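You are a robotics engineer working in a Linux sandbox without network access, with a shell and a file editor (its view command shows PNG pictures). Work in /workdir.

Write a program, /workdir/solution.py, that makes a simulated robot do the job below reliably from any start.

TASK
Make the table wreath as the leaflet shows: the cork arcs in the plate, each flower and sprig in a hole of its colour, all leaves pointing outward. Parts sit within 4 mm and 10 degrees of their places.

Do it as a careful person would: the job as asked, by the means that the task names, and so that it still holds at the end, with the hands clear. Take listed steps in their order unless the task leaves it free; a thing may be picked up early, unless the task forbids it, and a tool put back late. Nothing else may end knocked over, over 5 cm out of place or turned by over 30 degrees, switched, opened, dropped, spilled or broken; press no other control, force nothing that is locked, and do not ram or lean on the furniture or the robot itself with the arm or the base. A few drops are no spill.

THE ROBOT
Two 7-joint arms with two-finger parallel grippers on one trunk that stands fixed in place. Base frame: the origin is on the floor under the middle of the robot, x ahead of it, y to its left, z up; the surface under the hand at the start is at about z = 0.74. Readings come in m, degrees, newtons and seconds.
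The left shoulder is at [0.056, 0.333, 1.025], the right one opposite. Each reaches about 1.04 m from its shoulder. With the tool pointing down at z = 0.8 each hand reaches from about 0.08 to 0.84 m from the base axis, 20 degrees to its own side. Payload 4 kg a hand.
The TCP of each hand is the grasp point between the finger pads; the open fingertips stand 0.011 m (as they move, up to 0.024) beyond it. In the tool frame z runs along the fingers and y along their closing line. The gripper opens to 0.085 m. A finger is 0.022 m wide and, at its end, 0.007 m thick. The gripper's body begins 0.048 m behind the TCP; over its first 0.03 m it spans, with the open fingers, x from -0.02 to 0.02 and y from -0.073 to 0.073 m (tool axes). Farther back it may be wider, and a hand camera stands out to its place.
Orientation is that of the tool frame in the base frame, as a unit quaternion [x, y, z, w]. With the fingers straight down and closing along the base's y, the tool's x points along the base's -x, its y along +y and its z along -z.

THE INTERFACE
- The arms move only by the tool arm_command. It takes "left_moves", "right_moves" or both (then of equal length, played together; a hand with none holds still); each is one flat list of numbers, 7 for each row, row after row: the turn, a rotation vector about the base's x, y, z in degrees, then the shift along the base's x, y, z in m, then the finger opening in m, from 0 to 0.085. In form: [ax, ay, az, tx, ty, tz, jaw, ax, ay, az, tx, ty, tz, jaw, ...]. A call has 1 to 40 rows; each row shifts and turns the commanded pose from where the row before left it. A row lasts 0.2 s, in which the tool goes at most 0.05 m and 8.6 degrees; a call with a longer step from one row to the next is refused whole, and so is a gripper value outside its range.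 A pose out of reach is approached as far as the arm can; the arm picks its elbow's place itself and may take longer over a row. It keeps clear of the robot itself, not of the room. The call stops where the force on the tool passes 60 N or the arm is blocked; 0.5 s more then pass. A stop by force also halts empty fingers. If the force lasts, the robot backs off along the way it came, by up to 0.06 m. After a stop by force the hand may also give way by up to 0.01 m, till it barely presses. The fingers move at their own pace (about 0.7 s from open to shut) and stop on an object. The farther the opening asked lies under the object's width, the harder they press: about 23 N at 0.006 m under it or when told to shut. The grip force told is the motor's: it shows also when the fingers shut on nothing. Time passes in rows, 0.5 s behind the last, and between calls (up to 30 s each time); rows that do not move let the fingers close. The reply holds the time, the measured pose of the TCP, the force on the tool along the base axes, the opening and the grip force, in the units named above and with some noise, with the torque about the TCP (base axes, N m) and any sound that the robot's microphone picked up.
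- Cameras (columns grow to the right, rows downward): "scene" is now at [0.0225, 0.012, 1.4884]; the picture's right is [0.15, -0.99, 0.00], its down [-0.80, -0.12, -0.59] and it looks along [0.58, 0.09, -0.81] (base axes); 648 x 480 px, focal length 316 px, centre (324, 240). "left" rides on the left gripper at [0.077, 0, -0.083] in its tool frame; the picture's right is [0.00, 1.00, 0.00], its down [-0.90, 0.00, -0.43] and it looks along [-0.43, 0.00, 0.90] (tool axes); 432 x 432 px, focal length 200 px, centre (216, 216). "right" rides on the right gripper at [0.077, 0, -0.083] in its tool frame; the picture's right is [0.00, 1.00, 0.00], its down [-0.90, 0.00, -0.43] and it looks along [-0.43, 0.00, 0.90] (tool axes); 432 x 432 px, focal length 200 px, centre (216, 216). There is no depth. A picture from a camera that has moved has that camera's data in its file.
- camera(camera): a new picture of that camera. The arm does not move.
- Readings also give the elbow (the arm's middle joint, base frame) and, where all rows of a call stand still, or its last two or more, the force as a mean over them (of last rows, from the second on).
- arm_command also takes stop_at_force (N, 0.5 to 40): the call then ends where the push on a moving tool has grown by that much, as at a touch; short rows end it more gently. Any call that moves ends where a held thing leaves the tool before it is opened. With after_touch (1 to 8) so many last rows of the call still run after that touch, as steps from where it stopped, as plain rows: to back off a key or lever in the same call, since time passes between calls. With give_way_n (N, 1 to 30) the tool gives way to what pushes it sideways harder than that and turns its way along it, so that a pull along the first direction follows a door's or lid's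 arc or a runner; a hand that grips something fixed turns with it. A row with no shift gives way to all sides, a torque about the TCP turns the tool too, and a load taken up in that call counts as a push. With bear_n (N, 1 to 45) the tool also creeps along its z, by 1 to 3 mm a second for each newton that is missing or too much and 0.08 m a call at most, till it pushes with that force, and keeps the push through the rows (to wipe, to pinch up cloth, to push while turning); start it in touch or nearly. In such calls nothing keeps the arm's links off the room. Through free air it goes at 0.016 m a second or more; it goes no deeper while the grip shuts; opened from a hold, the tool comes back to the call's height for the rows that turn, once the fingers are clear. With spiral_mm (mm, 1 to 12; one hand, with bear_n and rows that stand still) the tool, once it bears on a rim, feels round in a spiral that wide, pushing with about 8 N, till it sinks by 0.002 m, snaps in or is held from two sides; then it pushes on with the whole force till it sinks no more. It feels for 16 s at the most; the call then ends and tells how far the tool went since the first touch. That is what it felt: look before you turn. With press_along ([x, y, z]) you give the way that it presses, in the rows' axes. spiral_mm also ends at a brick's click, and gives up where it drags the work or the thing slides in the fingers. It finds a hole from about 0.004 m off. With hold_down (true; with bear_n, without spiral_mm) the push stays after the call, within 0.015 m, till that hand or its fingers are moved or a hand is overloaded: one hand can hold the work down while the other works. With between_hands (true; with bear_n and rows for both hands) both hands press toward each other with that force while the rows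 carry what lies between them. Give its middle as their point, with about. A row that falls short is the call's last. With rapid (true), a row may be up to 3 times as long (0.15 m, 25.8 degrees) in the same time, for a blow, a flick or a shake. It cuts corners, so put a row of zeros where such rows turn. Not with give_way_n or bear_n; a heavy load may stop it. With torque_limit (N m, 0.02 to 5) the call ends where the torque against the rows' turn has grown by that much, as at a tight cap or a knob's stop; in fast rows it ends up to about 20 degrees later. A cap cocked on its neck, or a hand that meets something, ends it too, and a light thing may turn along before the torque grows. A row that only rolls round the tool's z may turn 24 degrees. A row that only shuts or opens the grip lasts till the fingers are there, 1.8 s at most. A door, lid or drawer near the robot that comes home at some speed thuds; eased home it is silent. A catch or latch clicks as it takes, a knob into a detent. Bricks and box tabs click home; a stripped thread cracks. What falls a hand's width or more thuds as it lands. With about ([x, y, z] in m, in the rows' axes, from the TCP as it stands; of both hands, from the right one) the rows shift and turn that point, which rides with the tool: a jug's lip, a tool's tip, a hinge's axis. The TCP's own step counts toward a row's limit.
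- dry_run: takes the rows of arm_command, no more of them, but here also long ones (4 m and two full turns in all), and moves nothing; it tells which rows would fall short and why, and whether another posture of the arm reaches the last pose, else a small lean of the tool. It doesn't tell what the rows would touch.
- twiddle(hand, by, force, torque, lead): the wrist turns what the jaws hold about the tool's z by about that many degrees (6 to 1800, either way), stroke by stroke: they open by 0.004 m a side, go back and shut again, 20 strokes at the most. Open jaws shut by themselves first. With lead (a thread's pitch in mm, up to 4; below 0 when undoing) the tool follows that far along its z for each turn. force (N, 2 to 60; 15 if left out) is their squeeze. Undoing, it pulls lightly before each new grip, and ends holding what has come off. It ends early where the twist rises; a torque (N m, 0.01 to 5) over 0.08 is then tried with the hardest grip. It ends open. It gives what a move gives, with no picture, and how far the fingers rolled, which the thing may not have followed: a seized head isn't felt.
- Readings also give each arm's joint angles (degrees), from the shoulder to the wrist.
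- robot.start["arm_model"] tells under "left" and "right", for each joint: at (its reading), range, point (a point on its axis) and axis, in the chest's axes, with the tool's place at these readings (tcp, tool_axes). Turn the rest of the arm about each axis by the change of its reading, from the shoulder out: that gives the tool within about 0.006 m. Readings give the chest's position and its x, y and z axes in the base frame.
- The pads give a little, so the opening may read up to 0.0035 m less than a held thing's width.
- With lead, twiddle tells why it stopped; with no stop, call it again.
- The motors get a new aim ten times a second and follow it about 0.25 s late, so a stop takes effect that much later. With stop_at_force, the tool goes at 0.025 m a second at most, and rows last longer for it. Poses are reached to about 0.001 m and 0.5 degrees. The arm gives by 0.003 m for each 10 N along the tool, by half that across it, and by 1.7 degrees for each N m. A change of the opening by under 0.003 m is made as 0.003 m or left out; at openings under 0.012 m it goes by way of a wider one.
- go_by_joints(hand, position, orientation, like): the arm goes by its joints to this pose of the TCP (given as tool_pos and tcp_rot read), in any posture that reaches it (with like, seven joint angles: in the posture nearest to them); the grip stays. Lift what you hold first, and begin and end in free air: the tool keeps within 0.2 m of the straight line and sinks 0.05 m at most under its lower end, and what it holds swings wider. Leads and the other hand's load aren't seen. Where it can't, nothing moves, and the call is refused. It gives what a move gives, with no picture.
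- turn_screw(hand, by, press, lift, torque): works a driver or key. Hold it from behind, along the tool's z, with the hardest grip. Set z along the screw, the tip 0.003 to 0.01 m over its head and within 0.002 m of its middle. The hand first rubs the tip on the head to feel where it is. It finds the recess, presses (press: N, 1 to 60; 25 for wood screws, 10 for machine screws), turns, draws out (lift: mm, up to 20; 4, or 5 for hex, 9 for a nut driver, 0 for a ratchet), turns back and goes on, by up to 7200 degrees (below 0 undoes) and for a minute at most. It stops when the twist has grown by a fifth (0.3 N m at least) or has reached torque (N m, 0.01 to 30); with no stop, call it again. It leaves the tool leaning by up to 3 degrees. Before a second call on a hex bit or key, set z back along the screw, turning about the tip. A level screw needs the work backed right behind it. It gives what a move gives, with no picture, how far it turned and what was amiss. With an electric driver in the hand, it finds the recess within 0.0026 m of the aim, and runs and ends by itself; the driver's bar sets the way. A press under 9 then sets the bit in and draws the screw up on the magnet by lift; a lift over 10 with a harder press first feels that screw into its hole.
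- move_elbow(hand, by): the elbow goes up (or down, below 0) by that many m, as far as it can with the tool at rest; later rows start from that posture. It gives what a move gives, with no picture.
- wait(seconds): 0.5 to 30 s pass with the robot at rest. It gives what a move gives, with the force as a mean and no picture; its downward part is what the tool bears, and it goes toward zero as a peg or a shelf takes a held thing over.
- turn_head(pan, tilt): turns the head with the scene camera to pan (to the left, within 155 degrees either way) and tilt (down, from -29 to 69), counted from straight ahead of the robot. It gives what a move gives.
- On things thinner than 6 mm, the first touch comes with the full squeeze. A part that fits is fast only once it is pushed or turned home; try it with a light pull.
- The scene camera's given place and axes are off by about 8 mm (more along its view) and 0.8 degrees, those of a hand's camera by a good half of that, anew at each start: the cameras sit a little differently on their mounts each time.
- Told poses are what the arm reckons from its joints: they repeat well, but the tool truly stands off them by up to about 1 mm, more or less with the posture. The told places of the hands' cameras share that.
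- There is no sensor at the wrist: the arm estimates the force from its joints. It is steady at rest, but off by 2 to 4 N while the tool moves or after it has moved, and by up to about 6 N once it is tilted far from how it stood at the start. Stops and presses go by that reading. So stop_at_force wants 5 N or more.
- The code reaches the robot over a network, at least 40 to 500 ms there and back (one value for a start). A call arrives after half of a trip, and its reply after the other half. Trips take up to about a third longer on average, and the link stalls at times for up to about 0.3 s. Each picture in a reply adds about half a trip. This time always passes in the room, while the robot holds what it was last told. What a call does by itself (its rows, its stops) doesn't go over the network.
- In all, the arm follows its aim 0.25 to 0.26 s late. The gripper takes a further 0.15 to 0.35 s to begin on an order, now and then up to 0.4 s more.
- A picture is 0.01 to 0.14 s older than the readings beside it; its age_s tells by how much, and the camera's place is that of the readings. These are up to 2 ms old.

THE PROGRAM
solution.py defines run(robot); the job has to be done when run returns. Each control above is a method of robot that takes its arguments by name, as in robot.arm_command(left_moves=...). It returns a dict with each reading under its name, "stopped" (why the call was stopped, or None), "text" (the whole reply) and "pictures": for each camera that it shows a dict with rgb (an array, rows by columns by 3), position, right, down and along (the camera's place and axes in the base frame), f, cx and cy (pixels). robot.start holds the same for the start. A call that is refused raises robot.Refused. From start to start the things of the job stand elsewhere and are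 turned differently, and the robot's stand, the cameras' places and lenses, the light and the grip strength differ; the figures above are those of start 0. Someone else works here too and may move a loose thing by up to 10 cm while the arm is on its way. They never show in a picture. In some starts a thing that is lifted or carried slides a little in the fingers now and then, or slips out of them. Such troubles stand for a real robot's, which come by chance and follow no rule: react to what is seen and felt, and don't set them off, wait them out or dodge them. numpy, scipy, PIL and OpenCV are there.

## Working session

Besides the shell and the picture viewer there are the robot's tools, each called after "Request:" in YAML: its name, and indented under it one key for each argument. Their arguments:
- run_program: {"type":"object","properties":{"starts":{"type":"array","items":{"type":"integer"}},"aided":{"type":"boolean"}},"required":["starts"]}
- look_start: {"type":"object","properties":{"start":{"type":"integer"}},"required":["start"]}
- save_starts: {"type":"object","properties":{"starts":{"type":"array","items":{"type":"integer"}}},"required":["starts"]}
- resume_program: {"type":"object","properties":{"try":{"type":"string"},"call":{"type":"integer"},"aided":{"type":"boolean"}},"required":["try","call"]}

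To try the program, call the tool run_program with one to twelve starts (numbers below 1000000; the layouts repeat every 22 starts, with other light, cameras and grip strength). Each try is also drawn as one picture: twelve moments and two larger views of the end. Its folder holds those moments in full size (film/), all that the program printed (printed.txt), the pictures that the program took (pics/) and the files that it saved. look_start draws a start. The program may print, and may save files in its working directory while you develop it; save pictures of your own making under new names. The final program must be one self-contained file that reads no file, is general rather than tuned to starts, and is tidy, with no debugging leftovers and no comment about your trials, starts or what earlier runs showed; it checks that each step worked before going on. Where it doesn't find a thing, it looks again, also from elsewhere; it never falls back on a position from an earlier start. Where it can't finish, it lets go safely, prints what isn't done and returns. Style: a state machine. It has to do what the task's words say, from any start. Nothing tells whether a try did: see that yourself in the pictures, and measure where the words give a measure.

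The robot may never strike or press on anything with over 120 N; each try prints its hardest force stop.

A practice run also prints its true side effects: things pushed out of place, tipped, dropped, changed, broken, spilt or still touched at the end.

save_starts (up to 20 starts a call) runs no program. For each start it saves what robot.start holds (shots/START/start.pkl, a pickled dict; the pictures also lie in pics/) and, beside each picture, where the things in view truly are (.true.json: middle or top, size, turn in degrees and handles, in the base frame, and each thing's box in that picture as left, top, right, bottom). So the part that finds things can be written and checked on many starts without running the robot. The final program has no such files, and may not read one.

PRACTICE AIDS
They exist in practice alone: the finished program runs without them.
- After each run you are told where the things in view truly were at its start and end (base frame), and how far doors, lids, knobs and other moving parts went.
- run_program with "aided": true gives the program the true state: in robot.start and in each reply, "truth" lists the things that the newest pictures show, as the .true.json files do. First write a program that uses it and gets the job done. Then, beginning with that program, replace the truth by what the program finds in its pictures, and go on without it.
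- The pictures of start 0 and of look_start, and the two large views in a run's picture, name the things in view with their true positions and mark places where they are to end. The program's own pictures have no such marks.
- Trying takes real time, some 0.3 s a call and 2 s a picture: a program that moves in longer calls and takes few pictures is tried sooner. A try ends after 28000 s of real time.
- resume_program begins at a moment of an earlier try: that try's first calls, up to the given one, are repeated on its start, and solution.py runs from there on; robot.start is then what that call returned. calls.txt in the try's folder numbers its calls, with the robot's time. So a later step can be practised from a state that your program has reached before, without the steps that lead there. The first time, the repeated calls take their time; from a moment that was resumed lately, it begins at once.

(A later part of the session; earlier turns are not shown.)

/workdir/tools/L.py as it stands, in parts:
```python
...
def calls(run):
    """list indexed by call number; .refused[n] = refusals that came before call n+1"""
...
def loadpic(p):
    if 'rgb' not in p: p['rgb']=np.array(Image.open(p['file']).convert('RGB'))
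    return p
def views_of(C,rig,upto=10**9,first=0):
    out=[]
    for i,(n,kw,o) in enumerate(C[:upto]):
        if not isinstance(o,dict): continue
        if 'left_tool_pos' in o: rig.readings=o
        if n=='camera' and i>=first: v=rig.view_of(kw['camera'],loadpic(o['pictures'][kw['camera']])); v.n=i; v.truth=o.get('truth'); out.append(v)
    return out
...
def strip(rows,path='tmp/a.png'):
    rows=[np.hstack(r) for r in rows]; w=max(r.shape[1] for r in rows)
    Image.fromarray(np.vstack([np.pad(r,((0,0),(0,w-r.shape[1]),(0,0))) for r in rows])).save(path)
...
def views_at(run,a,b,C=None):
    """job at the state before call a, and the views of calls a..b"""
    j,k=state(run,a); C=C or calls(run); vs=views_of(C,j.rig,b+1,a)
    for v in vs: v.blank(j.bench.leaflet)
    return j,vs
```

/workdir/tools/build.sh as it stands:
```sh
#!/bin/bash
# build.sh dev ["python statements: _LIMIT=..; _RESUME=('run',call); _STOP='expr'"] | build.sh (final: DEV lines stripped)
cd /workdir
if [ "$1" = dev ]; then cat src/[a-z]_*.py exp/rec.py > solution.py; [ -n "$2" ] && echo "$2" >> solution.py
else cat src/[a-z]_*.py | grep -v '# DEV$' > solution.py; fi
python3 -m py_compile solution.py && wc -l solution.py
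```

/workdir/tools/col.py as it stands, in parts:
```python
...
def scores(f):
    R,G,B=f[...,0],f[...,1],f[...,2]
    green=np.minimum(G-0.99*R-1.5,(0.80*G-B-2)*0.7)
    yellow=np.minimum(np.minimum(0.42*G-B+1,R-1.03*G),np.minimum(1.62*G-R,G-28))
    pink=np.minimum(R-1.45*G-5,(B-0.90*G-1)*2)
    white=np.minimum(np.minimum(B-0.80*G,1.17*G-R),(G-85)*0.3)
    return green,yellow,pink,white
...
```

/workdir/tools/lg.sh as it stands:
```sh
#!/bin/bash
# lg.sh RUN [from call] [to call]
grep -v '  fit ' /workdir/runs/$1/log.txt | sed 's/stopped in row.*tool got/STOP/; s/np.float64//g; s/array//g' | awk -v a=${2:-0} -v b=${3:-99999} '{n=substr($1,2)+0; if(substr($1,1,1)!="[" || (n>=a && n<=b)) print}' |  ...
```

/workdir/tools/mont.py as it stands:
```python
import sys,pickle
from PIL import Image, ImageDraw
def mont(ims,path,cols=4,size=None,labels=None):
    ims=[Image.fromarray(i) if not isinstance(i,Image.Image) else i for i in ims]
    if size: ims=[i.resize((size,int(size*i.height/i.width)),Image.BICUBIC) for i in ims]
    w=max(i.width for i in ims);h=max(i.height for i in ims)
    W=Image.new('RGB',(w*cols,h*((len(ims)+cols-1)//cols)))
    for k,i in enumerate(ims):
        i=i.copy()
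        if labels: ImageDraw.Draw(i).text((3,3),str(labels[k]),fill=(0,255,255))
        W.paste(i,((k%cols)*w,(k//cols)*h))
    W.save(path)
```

```bash
cd /workdir && W=190 tools/lg.sh 019_start1 | grep -v 'File\|^  \| fit \|lead\|yaws\|aside' | tail -42
```

```text
[918 t2127 r0] review
[932 t2166 r26]   examine (1, 0) sprig [0.77 0.01] [0.6 1.4 1.1] 0.9 3.7 
[932 t2166 r27]   examine (3, 0) sprig [0.83 0.01] [-1.9 -0.3  0.4] 0.4 2.5 TRUE [0.521, -0.132, 0.775] {'tilt': 3} twist 1.8
[932 t2166 r27]   examine (2, 2) sprig [0.74 0.01] [-1.  -1.1  0.7] 1.3 3.7 
[932 t2166 r27]   examine (3, 2) sprig [0.75 0.01] [-1.3 -0.1 -0.4] -23.1 2.0 
[932 t2166 r28]   examine (0, 2) sprig [0.74 0.01] [0.4 0.1 0.7] 0.7 2.6 TRUE [0.575, 0.089, 0.776] {'tilt': 3} twist -0.2
[932 t2166 r28]   examine (1, 2) sprig [0.76 0.01] [0.8 1.2 1.6] 3.5 5.1 
[932 t2166 r28]   examine (0, 0) sprig [0.84 0.  ] [ 0.4 -0.7 -0.2] 2.2 0.8 
[932 t2166 r29]   examine (2, 0) sprig [0.8  0.01] [-2.5  1.1  0.4] 2.5 1.4 TRUE [0.381, -0.033, 0.775] {'tilt': 4} twist 2.8
[932 t2166 r29]   examine (0, 1) rose [0.97 0.01] [ 3.4  1.9 -6.8] 0.0 0.0 TRUE [0.583, 0.038, 0.778] {'tilt': 0}
[932 t2166 r29]   examine (1, 1) rose [0.92 0.  ] [ 0.2  0.9 -2.2] 0.0 0.0 TRUE [0.452, 0.069, 0.778] {'tilt': 0}
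[932 t2166 r29]   examine (2, 1) rose [0.9 0. ] [1.3 0.  0.8] 0.0 0.0 TRUE [0.422, -0.062, 0.778] {'tilt': 0}
[932 t2166 r29]   examine (3, 1) rose [0.91 0.  ] [-3.2  2.3  1.8] 0.0 0.0 TRUE [0.55, -0.091, 0.778] {'tilt': 0}
[932 t2166 r30]   examine (0, 3) buttercup [0.86 0.  ] [ 1.   0.  -0.5] 0.0 0.0 TRUE [0.525, 0.081, 0.778] {'tilt': 0}
[932 t2166 r30]   examine (1, 3) buttercup [0.9 0. ] [ 2.  -0.5 -2.8] 0.0 0.0 TRUE [0.41, 0.01, 0.778] {'tilt': 0}
[932 t2166 r30]   examine (3, 3) buttercup [0.89 0.  ] [-2.3  1.1  2.7] 0.0 0.0 TRUE [0.592, -0.032, 0.778] {'tilt': 0}
[932 t2166 r30]   examine (2, 3) buttercup [0.89 0.  ] [0.5 1.6 1.4] 0.0 0.0 TRUE [0.481, -0.104, 0.778] {'tilt': 0}
[932 t2166 r30] adjust
[942 t2187 r44]   gripped crown 0.0175 21.8 [ 0.2 -0.2  0. ]
[948 t2194 r54] review
[963 t2233 r74]   examine (1, 0) sprig [0.77 0.01] [ 0.5  1.2 -0.4] 0.7 2.1 
[963 t2233 r75]   examine (3, 0) sprig [0.82 0.01] [-2.1 -0.9  0.1] 0.8 1.6 TRUE [0.521, -0.133, 0.775] {'tilt': 4} twist 1.8
[963 t2233 r75]   examine (2, 2) sprig [0.74 0.01] [-1.4 -0.8  1.4] 1.9 4.1 
[963 t2233 r75]   examine (3, 2) sprig [0.79 0.01] [-2.1  0.4  0.6] 0.0 0.6 
[963 t2233 r75]   examine (0, 2) sprig [0.74 0.01] [0.2 0.1 0.9] 0.9 2.6 TRUE [0.575, 0.089, 0.776] {'tilt': 3} twist 0.8
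[963 t2233 r76]   examine (1, 2) sprig [0.76 0.01] [0.3 0.7 2.6] 2.7 5.3 
[963 t2233 r76]   examine (0, 0) sprig [0.84 0.01] [ 0.5 -0.6  0.1] 2.4 1.0 
[963 t2233 r76]   examine (2, 0) sprig [0.8  0.01] [-1.9  0.8  1. ] 1.7 1.1 TRUE [0.381, -0.033, 0.775] {'tilt': 4} twist 2.8
[963 t2233 r76]   examine (0, 1) rose [0.92 0.  ] [ 2.4 -0.1 -3.6] 0.0 0.0 TRUE [0.583, 0.038, 0.778] {'tilt': 0}
[963 t2233 r77]   examine (1, 1) rose [0.91 0.  ] [ 0.9  0.6 -1. ] 0.0 0.0 TRUE [0.452, 0.069, 0.778] {'tilt': 0}
[963 t2233 r77]   examine (2, 1) rose [0.9 0. ] [1.4 0.2 0.9] 0.0 0.0 TRUE [0.422, -0.062, 0.778] {'tilt': 0}
[963 t2233 r77]   examine (3, 1) rose [0.9 0. ] [-0.1  1.7  2.4] 0.0 0.0 TRUE [0.55, -0.092, 0.778] {'tilt': 0}
[963 t2233 r77]   examine (0, 3) buttercup [0.86 0.  ] [ 0.7  0.1 -0.5] 0.0 0.0 TRUE [0.525, 0.081, 0.778] {'tilt': 0}
[963 t2233 r77]   examine (1, 3) buttercup [0.9 0. ] [ 1.2 -0.1 -4. ] 0.0 0.0 TRUE [0.41, 0.01, 0.778] {'tilt': 0}
[963 t2233 r78]   examine (3, 3) buttercup [0.9 0. ] [-1.8 -0.1  3.4] 0.0 0.0 TRUE [0.592, -0.033, 0.778] {'tilt': 0}
[963 t2233 r78]   examine (2, 3) buttercup [0.88 0.  ] [0.4 1.8 1.5] 0.0 0.0 TRUE [0.481, -0.104, 0.778] {'tilt': 0}
[963 t2233 r78] finish
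[964 t2242 r81] The wreath is made.
[964 t2242 r81] END {'go_by_joints': (18, 42), 'camera': (13, 8), 'arm_command': (15, 20)} cpu 14
```

View /workdir/runs/019_start1/film.png

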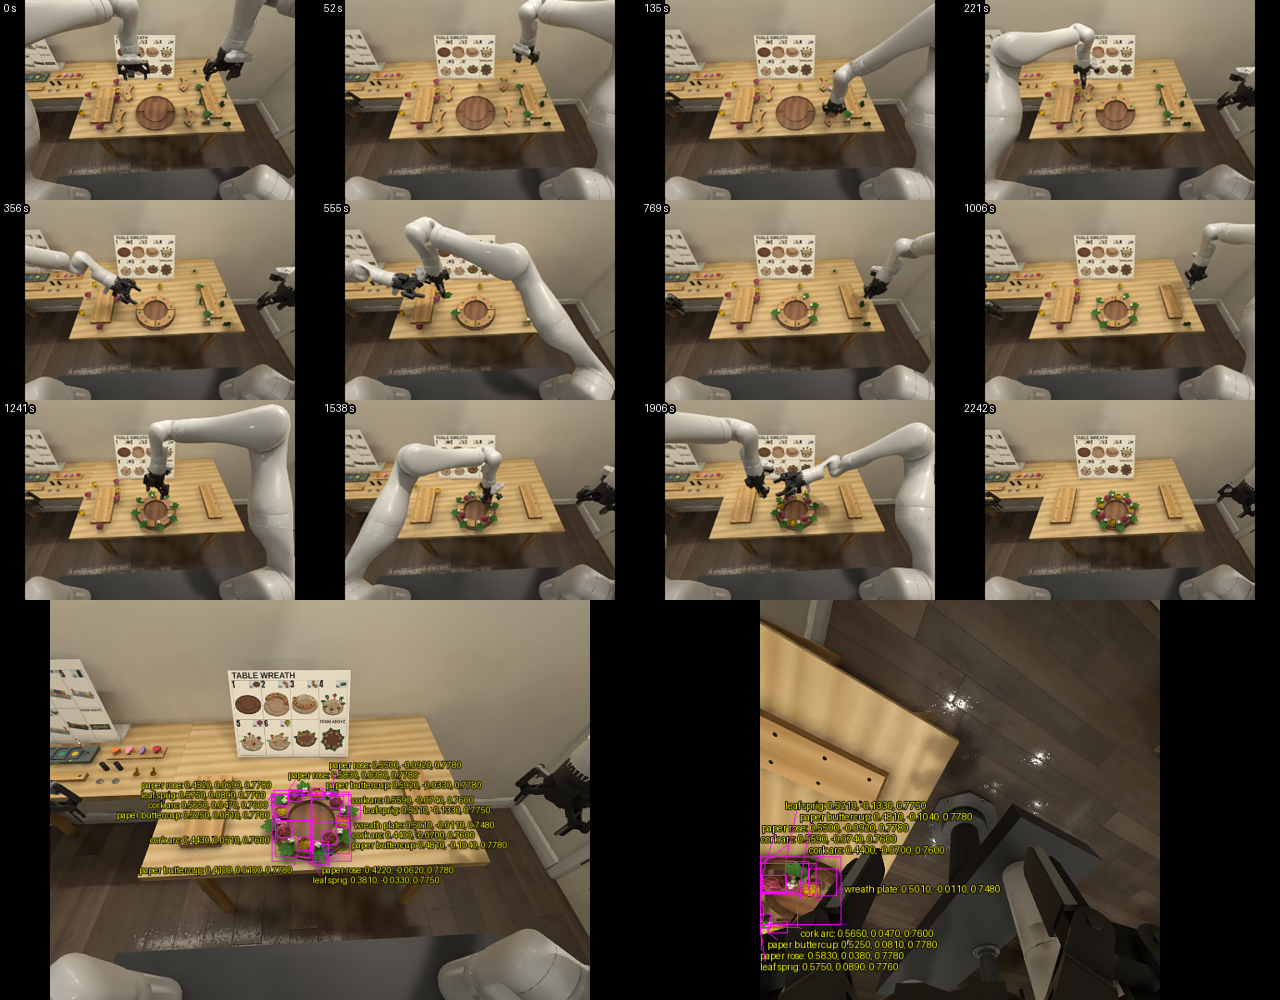

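```bash
cd /workdir && tools/build.sh dev "_LIMIT=1600" && df -h /workdir | tail -1 && du -sh runs
```

```text
2380 solution.py
/dev/vda        252G  6.4G   75G   8% /
4.6G	runs
```

Request:
run_program:
  starts: [22,25,27,29,32,36,40,41,42,43,26,23]
  aided: true

```text
start 22: the simulator could not run this start; take another

start 25: the simulator could not run this start; take another

start 27: the simulator could not run this start; take another

start 29: the simulator could not run this start; take another

start 32: the simulator could not run this start; take another

start 36: the simulator could not run this start; take another

start 40: the simulator could not run this start; take another

start 41: the simulator could not run this start; take another

start 42: the simulator could not run this start; take another

start 43: the simulator could not run this start; take another

start 26: the simulator could not run this start; take another

start 23: the simulator could not run this start; take another
```

```bash
cd /workdir; ls -lt runs | head -5; free -m; ps aux --sort=-%mem | head -5 | cut -c1-160
```

```text
total 228
drwxr-xr-x 4 agent agent  4096 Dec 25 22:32 020_start27
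drwxr-xr-x 4 agent agent  4096 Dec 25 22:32 020_start36
drwxr-xr-x 4 agent agent  4096 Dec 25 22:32 020_start29
drwxr-xr-x 4 agent agent  4096 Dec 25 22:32 020_start32
               total        used        free      shared  buff/cache   available
Mem:            3984         387        2836          13        1001        3597
Swap:              0           0           0
USER       PID %CPU %MEM    VSZ   RSS TTY      STAT START   TIME COMMAND
root         1  0.2  0.3  63200 12308 ?        S<Ll 14:27   1:24 /process_api --firecracker-init --addr 0.0.0.0:2024 --max-ws-buffer-size 32768 --block-local-co
agent     8620  0.0  0.1   7112  4220 ?        R    22:33   0:00 ps aux --sort=-%mem
agent      440  0.0  0.0   6152  3440 ?        Ss   14:27   0:00 bash /dev/fd/3
```

Request:
look_start:
  start: 22

```text
t: 0.0
left_tool_pos: [0.4659, 0.2795, 1.0189]
left_tcp_rot: [0.0, 1.0, 0.0, 0.0]
left_wrist_force: [0.0, 0.0, 0.0]
left_wrist_torque: [0.0, 0.0, 0.0]
left_opening: 0.0851
left_grasp_force: 0.1
left_joint angles: [135.7, -48.4, 81.7, 95.2, 47.8, 92.7, 125.0]
left_elbow: [0.29, 0.539, 1.3091]
right_tool_pos: [0.4457, -0.1124, 1.0574]
right_tcp_rot: [-0.003, 1.0, -0.001, 0.0]
right_wrist_force: [0.0, 0.0, 0.0]
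right_wrist_torque: [0.0, 0.0, 0.0]
right_opening: 0.0851
right_grasp_force: 0.1
right_joint angles: [6.5, 22.0, -34.1, 81.0, 12.4, 80.8, 139.7]
right_elbow: [0.2141, -0.3189, 1.4158]
chest position: [-0.0002, 0.0, 1.0249]
chest axes: [[1.0, 0.0, 0.0], [0.0, 1.0, 0.0], [0.0, 0.0, 1.0]]
head pan, tilt: [13.2, 57.3]
pictures: runs/021_start22/pics/000_scene.png, runs/021_start22/pics/000_right.png, runs/021_start22/pics/000_left.png
```

```bash
cd /workdir && for d in runs/020_*; do echo "$d: $(ls $d | wc -l) files; $(ls $d | grep -v 'show_\|state_' | tr '\n' ' ')"; tail -2 $d/log.txt 2>/dev/null | cut -c1-170; done; ls -l --time-style=full-iso runs/020_start22 | head -12
```

```text
runs/020_start22: 67 files; calls.pkl held.pkl log.txt pics printed.txt solution.py 
[615 t1446 r9613]   fit rose [0.334 0.57  0.756] [220.68   0.6    0.24] 156 own 0.0 sunk 0 afloat 0
[615 t1446 r9616]   pick left crown 0 0.6 access [0.] [-63.  29. -31. 115.  22.  42. -11.]
runs/020_start23: 61 files; calls.pkl log.txt pics printed.txt solution.py 
[591 t1470 r1261] fetch_part: no loose sprig is known
[591 t1470 r1261] survey
runs/020_start25: 56 files; calls.pkl held.pkl log.txt pics printed.txt solution.py 
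[577 t1444 r9621]   fit sprig [ 0.236 -0.435  0.745] [-272.06    0.51    0.38] 38 own 0.03 sunk 23 afloat 0
[577 t1444 r9622]   pick left crown 15 4.2 access [1.3] [ 86.  68. -12.  39.  53.  62. -16.]
runs/020_start26: 53 files; calls.pkl held.pkl log.txt pics printed.txt solution.py 
[577 t1298 r1230] fetch_part: the sprig does not lie as it seemed to
[577 t1298 r1230] fetch_part
runs/020_start27: 22 files; calls.pkl log.txt pics printed.txt solution.py 
[555 t1291 r9610] fetch_arc
[555 t1291 r9611]   arc plan [0.3, 1.2, 3.5]
runs/020_start29: 50 files; calls.pkl held.pkl log.txt pics printed.txt solution.py 
[501 t1278 r1246]   handover crown 0 1.5 0.8 [ -2.  30. -42. 106.  26.  31.  87.] [ -5.  70. -36.  48. -26.  91. -30.]
[506 t1293 r9559]   held  tip [0. 0. 0.] [0.45 0.07] [0.08 0.03] mid [-22.8  17.3  36.6] moved [-0.9 -0.1 -0.5] [ 0.3 -0.4  0.5]
runs/020_start32: 51 files; calls.pkl held.pkl log.txt pics printed.txt solution.py 
[520 t1235 r1246]   handover crown -15 1.8 0.9 [-16.  31. -50. 110.  28.  31. 123.] [-16.  69. -39.  81. -48.  61.  -3.]
[525 t1256 r9561]   held  tip [0. 0. 0.] [0.39 0.06] [0.06 0.07] mid [-17.7  17.3  36. ] moved [ 4.8 -0.3 -0.4] [-0.5  1.5  1. ]
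runs/020_start36: 61 files; calls.pkl held.pkl log.txt pics printed.txt solution.py 
[534 t1304 r9594]   examine (3, 2) sprig [0.78 0.01] [ 0.5 -0.9 -1.1] 0.4 1.2 
[534 t1304 r9594] fetch_part
runs/020_start40: 65 files; calls.pkl held.pkl log.txt pics printed.txt solution.py 
[580 t1450 r1293]   gripped crown 0.0381 12.2 [-0.1  0.1 -0.3]
[581 t1452 r1296] inspect
runs/020_start41: 46 files; calls.pkl held.pkl log.txt pics printed.txt solution.py 
[519 t1258 r2668]   over 0.2 stopped in row 16 (left hand): the force on the tool changed by as much as was asked; the commanded pose now lies on the row's line, as far a
[521 t1338 r3333] check_planted
runs/020_start42: 69 files; calls.pkl held.pkl log.txt pics printed.txt solution.py 
[543 t1229 r9560] inspect: the right hand can't get there
[543 t1229 r9561] inspect
runs/020_start43: 50 files; calls.pkl held.pkl log.txt pics printed.txt solution.py 
[508 t1206 r1246] fetch_part: no loose sprig is known
[508 t1206 r1246] survey
total 96592
-rw-r--r-- 1 agent agent 2303113 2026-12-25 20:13:57.231451585 +0000 calls.pkl
-rw-r--r-- 1 agent agent 1473410 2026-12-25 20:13:26.887451585 +0000 held.pkl
-rw-r--r-- 1 agent agent   26161 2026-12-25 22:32:29.043451585 +0000 log.txt
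drwxr-xr-x 2 agent agent   16384 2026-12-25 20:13:55.645501748 +0000 pics
-rw-r--r-- 1 agent agent       0 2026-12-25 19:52:11.510725219 +0000 printed.txt
-rw-r--r-- 1 agent agent   99087 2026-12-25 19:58:20.299451585 +0000 show_0167_part.png
-rw-r--r-- 1 agent agent   78794 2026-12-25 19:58:43.915451585 +0000 show_0177_held.png
-rw-r--r-- 1 agent agent  160880 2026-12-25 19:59:19.039451585 +0000 show_0192_held.png
-rw-r--r-- 1 agent agent   42429 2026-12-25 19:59:37.455451585 +0000 show_0205_exam10.png
-rw-r--r-- 1 agent agent  113994 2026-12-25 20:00:04.303451585 +0000 show_0214_part.png
-rw-r--r-- 1 agent agent  138984 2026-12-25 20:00:32.823451585 +0000 show_0228_held.png
```

```bash
cd /workdir && cat src/e_rig.py && cat > tmp/p.py <<'E'
import sys; sys.path.insert(0,'tools')
from L import *
run='020_start23'; C=calls(run)
j,vs=views_at(run,33,33,C); print(j.rig.gains)
vs=views_of(C,j.rig,33,1)
rows=[]
for v in [vs[k] for k in (2,4,9,11)]:
    im=v.rgb.clip(0,255).astype(np.uint8); o=im//3
    for n,col in (('white',(220,220,255)),('pink',(255,0,128)),('yellow',(255,255,0)),('green',(0,255,0))): o[v.scores[n]>0]=col
    rows.append([im,o])
strip([rows[0]+rows[1],rows[2]+rows[3]])
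E
python3 tmp/p.py
```

```text
# ---------------------------------------------------------------- the robot

LIGHT_GRIP = 10.5  # N


class Hand:
    """One arm with its gripper and camera.  Its poses are the true ones, as far as the calibration knows them."""

    def __init__(self, rig, name, chest):
        self.rig, self.name, self.side = rig, name, SIDE[name]
        self.arm = Arm(rig.readings["arm_model"][name], chest)
        self.joint_offsets, self.base_offset = np.zeros(7), np.zeros(3)
        self.jaw = self.opening
        self.aim = self.tool
        self.load = np.zeros((0, 4))

    @property
    def other(self):
        return self.rig.hands[OTHER[self.name]]

    @property
    def joints(self):
        return np.array(self.rig.readings[self.name + "_joint angles"])

    @property
    def opening(self):
        return self.rig.readings[self.name + "_opening"]

    @property
    def force(self):
        return self.rig.readings[self.name + "_grasp_force"]

    @property
    def tool(self):
        readings = self.rig.readings
        told = pose(readings[self.name + "_tool_pos"], Rotation.from_quat(readings[self.name + "_tcp_rot"]).as_matrix())
        return self.error(self.joints) @ told

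    @property
    def boxes(self):
        return gripper_boxes(min(self.opening, OPEN))

    def error(self, q):
        """What takes a told pose to the true one in the posture q."""
        told, true = self.arm.forward([q, q + self.joint_offsets])[0]
        return shifted(true, self.base_offset) @ inverse(told)

    def rows(self, waypoints, step):
        rows, last = [], self.aim
        for T in waypoints:
            shift, spin = difference(last, T)
            count = int(max(1, np.ceil(length(shift) / step), np.ceil(length(spin) / 8)))
            rows += [[*(spin / count), *(shift / count), self.jaw]] * count
            last = T
        return rows

    def play(self, rows, **options):
        for first in range(0, len(rows), 40):
            moves = [float(number) for row in rows[first:first + 40] for number in row]
            self.rig.readings = self.rig.robot.arm_command(**{self.name + "_moves": moves}, **options)
            if self.rig.readings["stopped"]:
                return False
        return True

    def line(self, *waypoints, step=0.035, **options):
        """Goes straight through the waypoints; tells whether it came to the last one."""
        free = self.play(self.rows(waypoints, step), **options)
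        shift, spin = difference(self.tool, waypoints[-1])
        arrived = free and length(shift) < 4 * MM and length(spin) < 3
        self.aim = waypoints[-1] if arrived else self.tool
        return arrived

    def settle(self, T, within=0.4 * MM):
        """Goes to T and takes out what the arm misses it by."""
        arrived = self.line(T)
        for _ in range(3):
            shift, spin = difference(self.tool, T)
            if not arrived or (length(shift) < within and length(spin) < 0.6):
                break
            self.play([[*(0.7 * spin), *(0.7 * shift), self.jaw]])
        return arrived

    def grip(self, opening):
        self.jaw = float(np.clip(opening, 0, OPEN))
        self.play([[0, 0, 0, 0, 0, 0, self.jaw]] * 3)

    def squeeze(self, width):
        """Shuts the fingers step by step on something frail of about that width, till they hold it lightly."""
        if self.jaw > width:
            self.grip(width - 2 * MM)
        while self.force < LIGHT_GRIP and self.jaw > width - 0.012:
            self.grip(self.jaw - max((LIGHT_GRIP + 2 - self.force) / 4.5, 1.0) * MM)

    def swing(self, q):
        """Goes to the posture q by the joints, or where that is refused by rows along the same way."""
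        T = self.arm.forward(q)[0][0]
        try:
            self.rig.readings = self.rig.robot.go_by_joints(
                hand=self.name, position=T[:3, 3].tolist(), like=[float(angle) for angle in q],
                orientation=Rotation.from_matrix(T[:3, :3]).as_quat().tolist())
            self.aim = self.error(q) @ T
            if self.rig.readings["stopped"] or length(difference(self.tool, self.aim)[0]) > 4 * MM:
                self.aim = self.tool
        except self.rig.robot.Refused:
            way = np.linspace(self.joints, q, 2 + int(np.abs(q - self.joints).max() / 7))[1:]
            self.line(*self.arm.forward(way)[0])
        shift, spin = difference(self.tool, T)
        if length(shift) > 0.01 or length(spin) > 5:
            raise Setback(f"the {self.name} arm found no way")


Sighting = namedtuple("Sighting", "camera joints told f centre rings")  # a ring is its arc, its hole and its pixel


class Rig:
    """The two hands and the three cameras."""

    def __init__(self, robot):
        self.robot, self.readings = robot, robot.start
        chest = pose(robot.start["chest position"], np.array(robot.start["chest axes"]).T)
        self.hands = {name: Hand(self, name, chest) for name in HANDS}
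        self.mounts = {camera: np.eye(4) for camera in ("scene",) + HANDS}
        self.gains = {camera: np.ones(3) for camera in self.mounts}
        for camera, picture in robot.start["pictures"].items():
            self.gains[camera] = white_balance(self.view_of(camera, picture))
        self.sightings, self.sighted_arcs = [], []

    def look(self, camera):
        return self.view_of(camera, self.robot.camera(camera=camera)["pictures"][camera])

    def view_of(self, camera, picture):
        view = View(camera, picture, self.gains[camera])
        if camera in HANDS:
            view.joints = self.hands[camera].joints
            self.place(view)
        for hand in self.hands.values():
            corners = apply(hand.tool, box_corners(hand.boxes))
            for box in corners[:FINGER_AND_PALM_BOXES] if hand.name == camera else corners:
                view.block(box)
        view.n, view.raw_blocked = getattr(self.robot, "n", 0), view.blocked.copy()  # DEV
        return view

    def place(self, view):
        view.pose = self.hands[view.camera].error(view.joints) @ view.told @ self.mounts[view.camera]

    def calibrate(self, views, z):
        """Adds the arcs that these views show at the height z to the sightings, and fits the hands to all of them."""
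        first = len(self.sighted_arcs)
        for view in views:
            rings = []
            for arc in find_arcs(view, z):
                known = [k for k in range(first, len(self.sighted_arcs)) if same_arc(arc, self.sighted_arcs[k])]
                if not known:
                    known = [len(self.sighted_arcs)]
                    self.sighted_arcs.append(arc)
                rings += [(known[0], k, *view.project(ring)[0]) for k, ring in measure_rings(view, arc).items()]
            if rings:
                self.sightings.append(Sighting(view.camera, view.joints, view.told, view.f, view.centre, np.array(rings)))
        if self.sightings:
            self.adjust()
        for view in views:
            self.place(view)

    def adjust(self):
        """Bundle adjustment of the camera mounts, the joints' offsets and the sighted arcs."""
        views = self.sightings
        rings = np.concatenate([view.rings for view in views])
        in_view = np.concatenate([[k] * len(view.rings) for k, view in enumerate(views)])
        on_arc, holes = rings[:, 0].astype(int), HOLES[rings[:, 1].astype(int)]
        by_hand = np.array([HANDS.index(view.camera) for view in views])
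        told, arcs = np.array([view.told for view in views]), np.array(self.sighted_arcs)
        chains = [self.hands[view.camera].arm.forward(view.joints) for view in views]
        pivots, axes = (np.concatenate([chain[k] for chain in chains]) for k in (1, 2))
        levers = np.cross(axes, told[:, None, :3, 3] - pivots)
        lenses = np.array([[view.f, *view.centre] for view in views])[in_view]
        hand_spread = np.array([4 * MM] * 3 + [0.008] * 3 + [0.002] * 7 + [0.6 * MM] * 3)
        spread = np.concatenate([hand_spread, hand_spread, np.full(3 * len(views), 0.2 * MM),
                                 np.tile([0.02, 0.02, 0.1], len(arcs))])

        def parts(x):
            hands, slack, moves = np.split(x * spread, [32, 32 + 3 * len(views)])
            return hands.reshape(2, 16), slack.reshape(-1, 3), moves.reshape(-1, 3)

        def residuals(x):
            hands, slack, moves = parts(x)
            own = hands[by_hand]
            sway = Rotation.from_rotvec((own[:, 6:13, None] * axes).sum(1)).as_matrix()
            R = sway @ told[:, :3, :3] @ Rotation.from_rotvec(own[:, 3:6]).as_matrix()
            eyes = (told[:, :3, 3] + (told[:, :3, :3] @ own[:, :3, None])[..., 0]
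                    + (own[:, 6:13, None] * levers).sum(1) + own[:, 13:] + slack)
            turned = Rotation.from_rotvec(moves[:, 2:] * Z).as_matrix() @ arcs[:, :3, :3]
            places = (turned[on_arc] @ holes[..., None])[..., 0] + (arcs[:, :3, 3] + moves * (X + Y))[on_arc]
            local = ((places - eyes[in_view])[:, None] @ R[in_view])[:, 0]
            miss = (lenses[:, 1:] + lenses[:, :1] * local[:, :2] / local[:, 2:] - rings[:, 2:]) / 0.15
            softened = miss / (1 + (miss ** 2).sum(1, keepdims=True) / 4) ** 0.35
            return np.concatenate([softened.ravel(), x])

        fit = least_squares(residuals, np.zeros(len(spread)), method="lm", max_nfev=60 * len(spread))
        hands, _, moves = parts(fit.x)
        self.sighted_arcs = [pose(arc[:3, 3] + move * (X + Y), turn(Z, np.degrees(move[2])) @ arc[:3, :3])
                             for arc, move in zip(arcs, moves)]
        for name, own in zip(HANDS, hands):
            hand = self.hands[name]
            self.mounts[name] = pose(own[:3], Rotation.from_rotvec(own[3:6]).as_matrix())
            hand.joint_offsets, hand.base_offset = np.degrees(own[6:13]), own[13:]
            hand.aim = hand.tool
{'scene': array([0.9865, 1.    , 0.9862]), 'left': array([0.9543, 1.    , 1.0014]), 'right': array([1.2156, 1.    , 0.8671])}
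```

View /workdir/tmp/a.png

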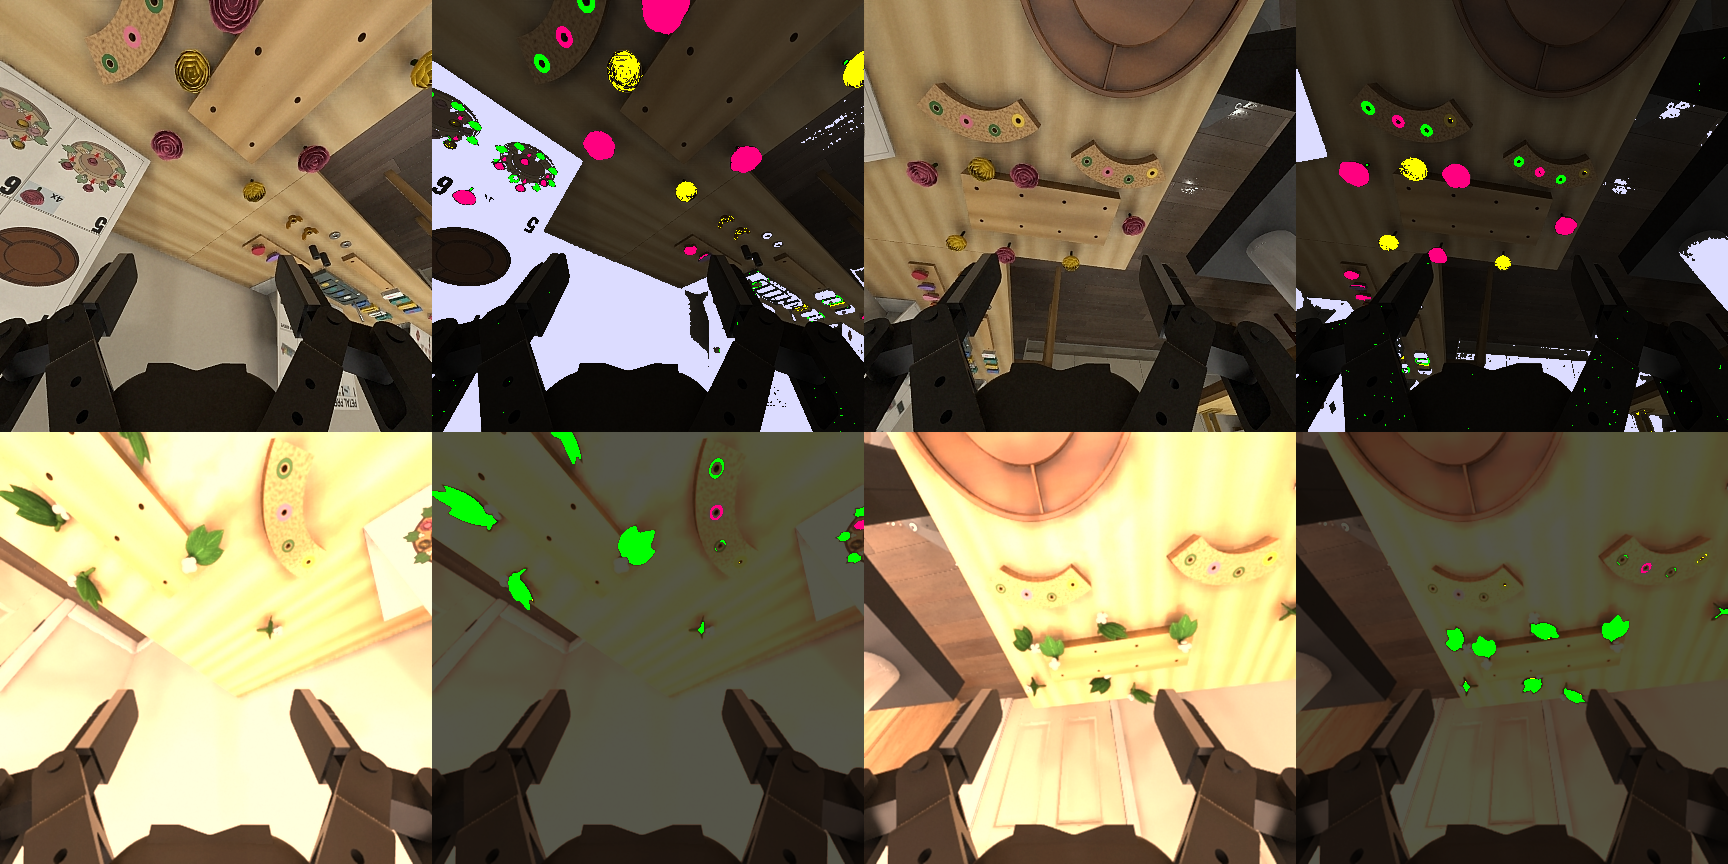

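```bash
cd /workdir && ls shots | sort -n | tr '\n' ' '; cat > tmp/p.py <<'E'
import sys; sys.path.insert(0,'tools')
from L import *
run='020_start23'; C=calls(run)
ims=[cv2.resize(C[0][2]['pictures'][c]['rgb'],(300,300)) for c in ('scene','left','right')]
R=[(n,o['pictures']['right']) for n,(nm,kw,o) in enumerate(C) if nm=='camera' and kw['camera']=='right']
print(len(R),[ (n,int(np.median(loadpic(p)['rgb'][:200,:,1]))) for n,p in R[::6]])
ims+=[cv2.resize(loadpic(R[k][1])['rgb'],(300,300)) for k in (0,3,9,12,16,30,45)]
strip([ims[:5],ims[5:]])
E
python3 tmp/p.py
```

```text
0 1 2 3 4 5 6 7 8 9 10 11 12 13 14 15 16 17 18 19 20 21 187 [(20, 242), (32, 166), (58, 254), (137, 255), (155, 255), (189, 232), (201, 255), (213, 142), (242, 255), (254, 228), (266, 206), (278, 238), (309, 255), (321, 234), (333, 237), (345, 228), (357, 193), (386, 239), (398, 255), (410, 251), (422, 254), (436, 142), (465, 238), (477, 254), (489, 207), (501, 138), (513, 255), (543, 254), (555, 255), (567, 254), (579, 251), (591, 144)]
```

View /workdir/tmp/a.png

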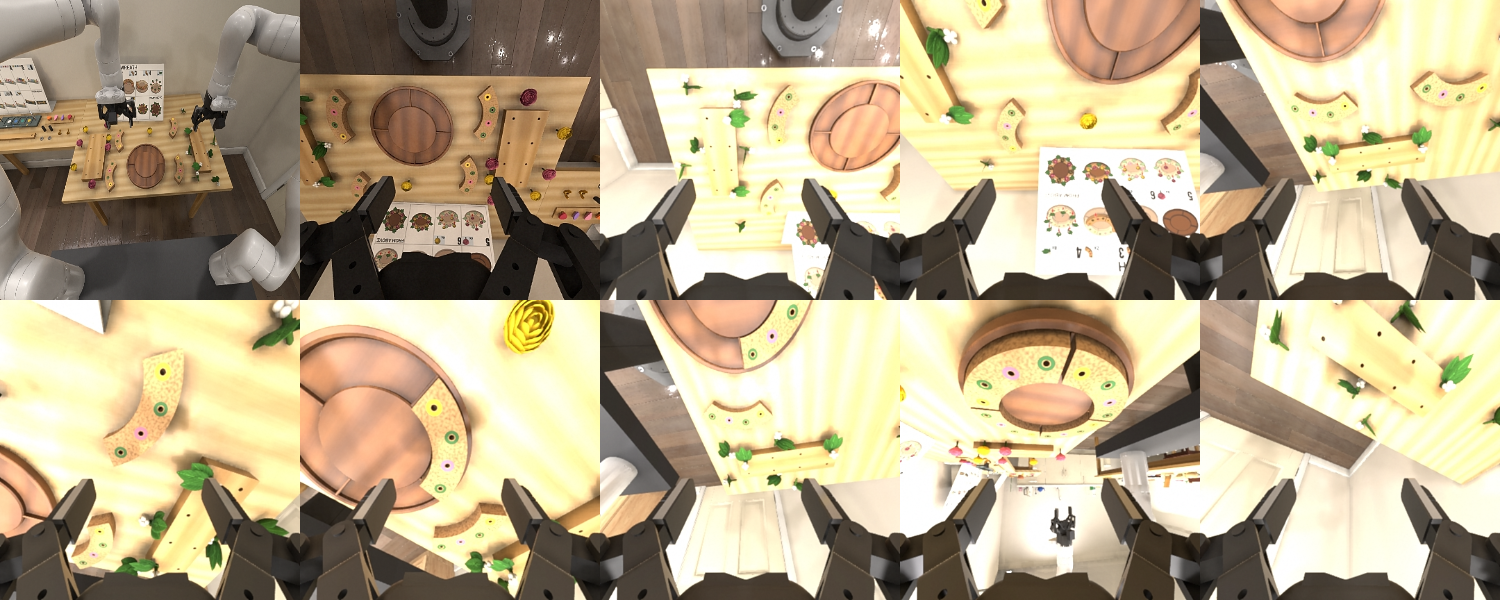

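Request:
save_starts:
  starts: [22,23,24,25,26,27,28,29,30,31,32,33,34,35,36,37,38,39,40,41]

```text
shots/22: start.pkl, pics/000_scene.true.json, pics/000_right.true.json, pics/000_left.true.json
shots/23: start.pkl, pics/000_scene.true.json, pics/000_right.true.json, pics/000_left.true.json
shots/24: start.pkl, pics/000_scene.true.json, pics/000_right.true.json, pics/000_left.true.json
shots/25: start.pkl, pics/000_scene.true.json, pics/000_right.true.json, pics/000_left.true.json
shots/26: start.pkl, pics/000_scene.true.json, pics/000_right.true.json, pics/000_left.true.json
shots/27: start.pkl, pics/000_scene.true.json, pics/000_right.true.json, pics/000_left.true.json
shots/28: start.pkl, pics/000_scene.true.json, pics/000_right.true.json, pics/000_left.true.json
shots/29: start.pkl, pics/000_scene.true.json, pics/000_right.true.json, pics/000_left.true.json
shots/30: start.pkl, pics/000_scene.true.json, pics/000_right.true.json, pics/000_left.true.json
shots/31: start.pkl, pics/000_scene.true.json, pics/000_right.true.json, pics/000_left.true.json
shots/32: start.pkl, pics/000_scene.true.json, pics/000_right.true.json, pics/000_left.true.json
shots/33: start.pkl, pics/000_scene.true.json, pics/000_right.true.json, pics/000_left.true.json
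shots/34: start.pkl, pics/000_scene.true.json, pics/000_right.true.json, pics/000_left.true.json
shots/35: start.pkl, pics/000_scene.true.json, pics/000_right.true.json, pics/000_left.true.json
shots/36: start.pkl, pics/000_scene.true.json, pics/000_right.true.json, pics/000_left.true.json
shots/37: start.pkl, pics/000_scene.true.json, pics/000_right.true.json, pics/000_left.true.json
shots/38: start.pkl, pics/000_scene.true.json, pics/000_right.true.json, pics/000_left.true.json
shots/39: start.pkl, pics/000_scene.true.json, pics/000_right.true.json, pics/000_left.true.json
shots/40: start.pkl, pics/000_scene.true.json, pics/000_right.true.json, pics/000_left.true.json
shots/41: start.pkl, pics/000_scene.true.json, pics/000_right.true.json, pics/000_left.true.json
```

Request:
save_starts:
  starts: [42,43,44,45,46,47,48,49,50,51,52,53,54,55,56,57,58,59,60,61]

```text
shots/42: start.pkl, pics/000_scene.true.json, pics/000_right.true.json, pics/000_left.true.json
shots/43: start.pkl, pics/000_scene.true.json, pics/000_right.true.json, pics/000_left.true.json
shots/44: start.pkl, pics/000_scene.true.json, pics/000_right.true.json, pics/000_left.true.json
shots/45: start.pkl, pics/000_scene.true.json, pics/000_right.true.json, pics/000_left.true.json
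shots/46: start.pkl, pics/000_scene.true.json, pics/000_right.true.json, pics/000_left.true.json
shots/47: start.pkl, pics/000_scene.true.json, pics/000_right.true.json, pics/000_left.true.json
shots/48: start.pkl, pics/000_scene.true.json, pics/000_right.true.json, pics/000_left.true.json
shots/49: start.pkl, pics/000_scene.true.json, pics/000_right.true.json, pics/000_left.true.json
shots/50: start.pkl, pics/000_scene.true.json, pics/000_right.true.json, pics/000_left.true.json
shots/51: start.pkl, pics/000_scene.true.json, pics/000_right.true.json, pics/000_left.true.json
shots/52: start.pkl, pics/000_scene.true.json, pics/000_right.true.json, pics/000_left.true.json
shots/53: start.pkl, pics/000_scene.true.json, pics/000_right.true.json, pics/000_left.true.json
shots/54: start.pkl, pics/000_scene.true.json, pics/000_right.true.json, pics/000_left.true.json
shots/55: start.pkl, pics/000_scene.true.json, pics/000_right.true.json, pics/000_left.true.json
shots/56: start.pkl, pics/000_scene.true.json, pics/000_right.true.json, pics/000_left.true.json
shots/57: start.pkl, pics/000_scene.true.json, pics/000_right.true.json, pics/000_left.true.json
shots/58: start.pkl, pics/000_scene.true.json, pics/000_right.true.json, pics/000_left.true.json
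shots/59: start.pkl, pics/000_scene.true.json, pics/000_right.true.json, pics/000_left.true.json
shots/60: start.pkl, pics/000_scene.true.json, pics/000_right.true.json, pics/000_left.true.json
shots/61: start.pkl, pics/000_scene.true.json, pics/000_right.true.json, pics/000_left.true.json
```

Request:
save_starts:
  starts: [62,63,64,65,66,67,68,69,70,71,72,73,74,75,76,77,78,79,80,81]

```text
shots/62: start.pkl, pics/000_scene.true.json, pics/000_right.true.json, pics/000_left.true.json
shots/63: start.pkl, pics/000_scene.true.json, pics/000_right.true.json, pics/000_left.true.json
shots/64: start.pkl, pics/000_scene.true.json, pics/000_right.true.json, pics/000_left.true.json
shots/65: start.pkl, pics/000_scene.true.json, pics/000_right.true.json, pics/000_left.true.json
shots/66: start.pkl, pics/000_scene.true.json, pics/000_right.true.json, pics/000_left.true.json
shots/67: start.pkl, pics/000_scene.true.json, pics/000_right.true.json, pics/000_left.true.json
shots/68: start.pkl, pics/000_scene.true.json, pics/000_right.true.json, pics/000_left.true.json
shots/69: start.pkl, pics/000_scene.true.json, pics/000_right.true.json, pics/000_left.true.json
shots/70: start.pkl, pics/000_scene.true.json, pics/000_right.true.json, pics/000_left.true.json
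shots/71: start.pkl, pics/000_scene.true.json, pics/000_right.true.json, pics/000_left.true.json
shots/72: start.pkl, pics/000_scene.true.json, pics/000_right.true.json, pics/000_left.true.json
shots/73: start.pkl, pics/000_scene.true.json, pics/000_right.true.json, pics/000_left.true.json
shots/74: start.pkl, pics/000_scene.true.json, pics/000_right.true.json, pics/000_left.true.json
shots/75: start.pkl, pics/000_scene.true.json, pics/000_right.true.json, pics/000_left.true.json
shots/76: start.pkl, pics/000_scene.true.json, pics/000_right.true.json, pics/000_left.true.json
shots/77: start.pkl, pics/000_scene.true.json, pics/000_right.true.json, pics/000_left.true.json
shots/78: start.pkl, pics/000_scene.true.json, pics/000_right.true.json, pics/000_left.true.json
shots/79: start.pkl, pics/000_scene.true.json, pics/000_right.true.json, pics/000_left.true.json
shots/80: start.pkl, pics/000_scene.true.json, pics/000_right.true.json, pics/000_left.true.json
shots/81: start.pkl, pics/000_scene.true.json, pics/000_right.true.json, pics/000_left.true.json
```

Request:
save_starts:
  starts: [82,83,84,85,86,87,88,89,90,91,92,93,94,95,96,97,98,99,100,101]

```text
shots/82: start.pkl, pics/000_scene.true.json, pics/000_right.true.json, pics/000_left.true.json
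shots/83: start.pkl, pics/000_scene.true.json, pics/000_right.true.json, pics/000_left.true.json
shots/84: start.pkl, pics/000_scene.true.json, pics/000_right.true.json, pics/000_left.true.json
shots/85: start.pkl, pics/000_scene.true.json, pics/000_right.true.json, pics/000_left.true.json
shots/86: start.pkl, pics/000_scene.true.json, pics/000_right.true.json, pics/000_left.true.json
shots/87: start.pkl, pics/000_scene.true.json, pics/000_right.true.json, pics/000_left.true.json
shots/88: start.pkl, pics/000_scene.true.json, pics/000_right.true.json, pics/000_left.true.json
shots/89: start.pkl, pics/000_scene.true.json, pics/000_right.true.json, pics/000_left.true.json
shots/90: start.pkl, pics/000_scene.true.json, pics/000_right.true.json, pics/000_left.true.json
shots/91: start.pkl, pics/000_scene.true.json, pics/000_right.true.json, pics/000_left.true.json
shots/92: start.pkl, pics/000_scene.true.json, pics/000_right.true.json, pics/000_left.true.json
shots/93: start.pkl, pics/000_scene.true.json, pics/000_right.true.json, pics/000_left.true.json
shots/94: start.pkl, pics/000_scene.true.json, pics/000_right.true.json, pics/000_left.true.json
shots/95: start.pkl, pics/000_scene.true.json, pics/000_right.true.json, pics/000_left.true.json
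shots/96: start.pkl, pics/000_scene.true.json, pics/000_right.true.json, pics/000_left.true.json
shots/97: start.pkl, pics/000_scene.true.json, pics/000_right.true.json, pics/000_left.true.json
shots/98: start.pkl, pics/000_scene.true.json, pics/000_right.true.json, pics/000_left.true.json
shots/99: start.pkl, pics/000_scene.true.json, pics/000_right.true.json, pics/000_left.true.json
shots/100: start.pkl, pics/000_scene.true.json, pics/000_right.true.json, pics/000_left.true.json
shots/101: start.pkl, pics/000_scene.true.json, pics/000_right.true.json, pics/000_left.true.json
```

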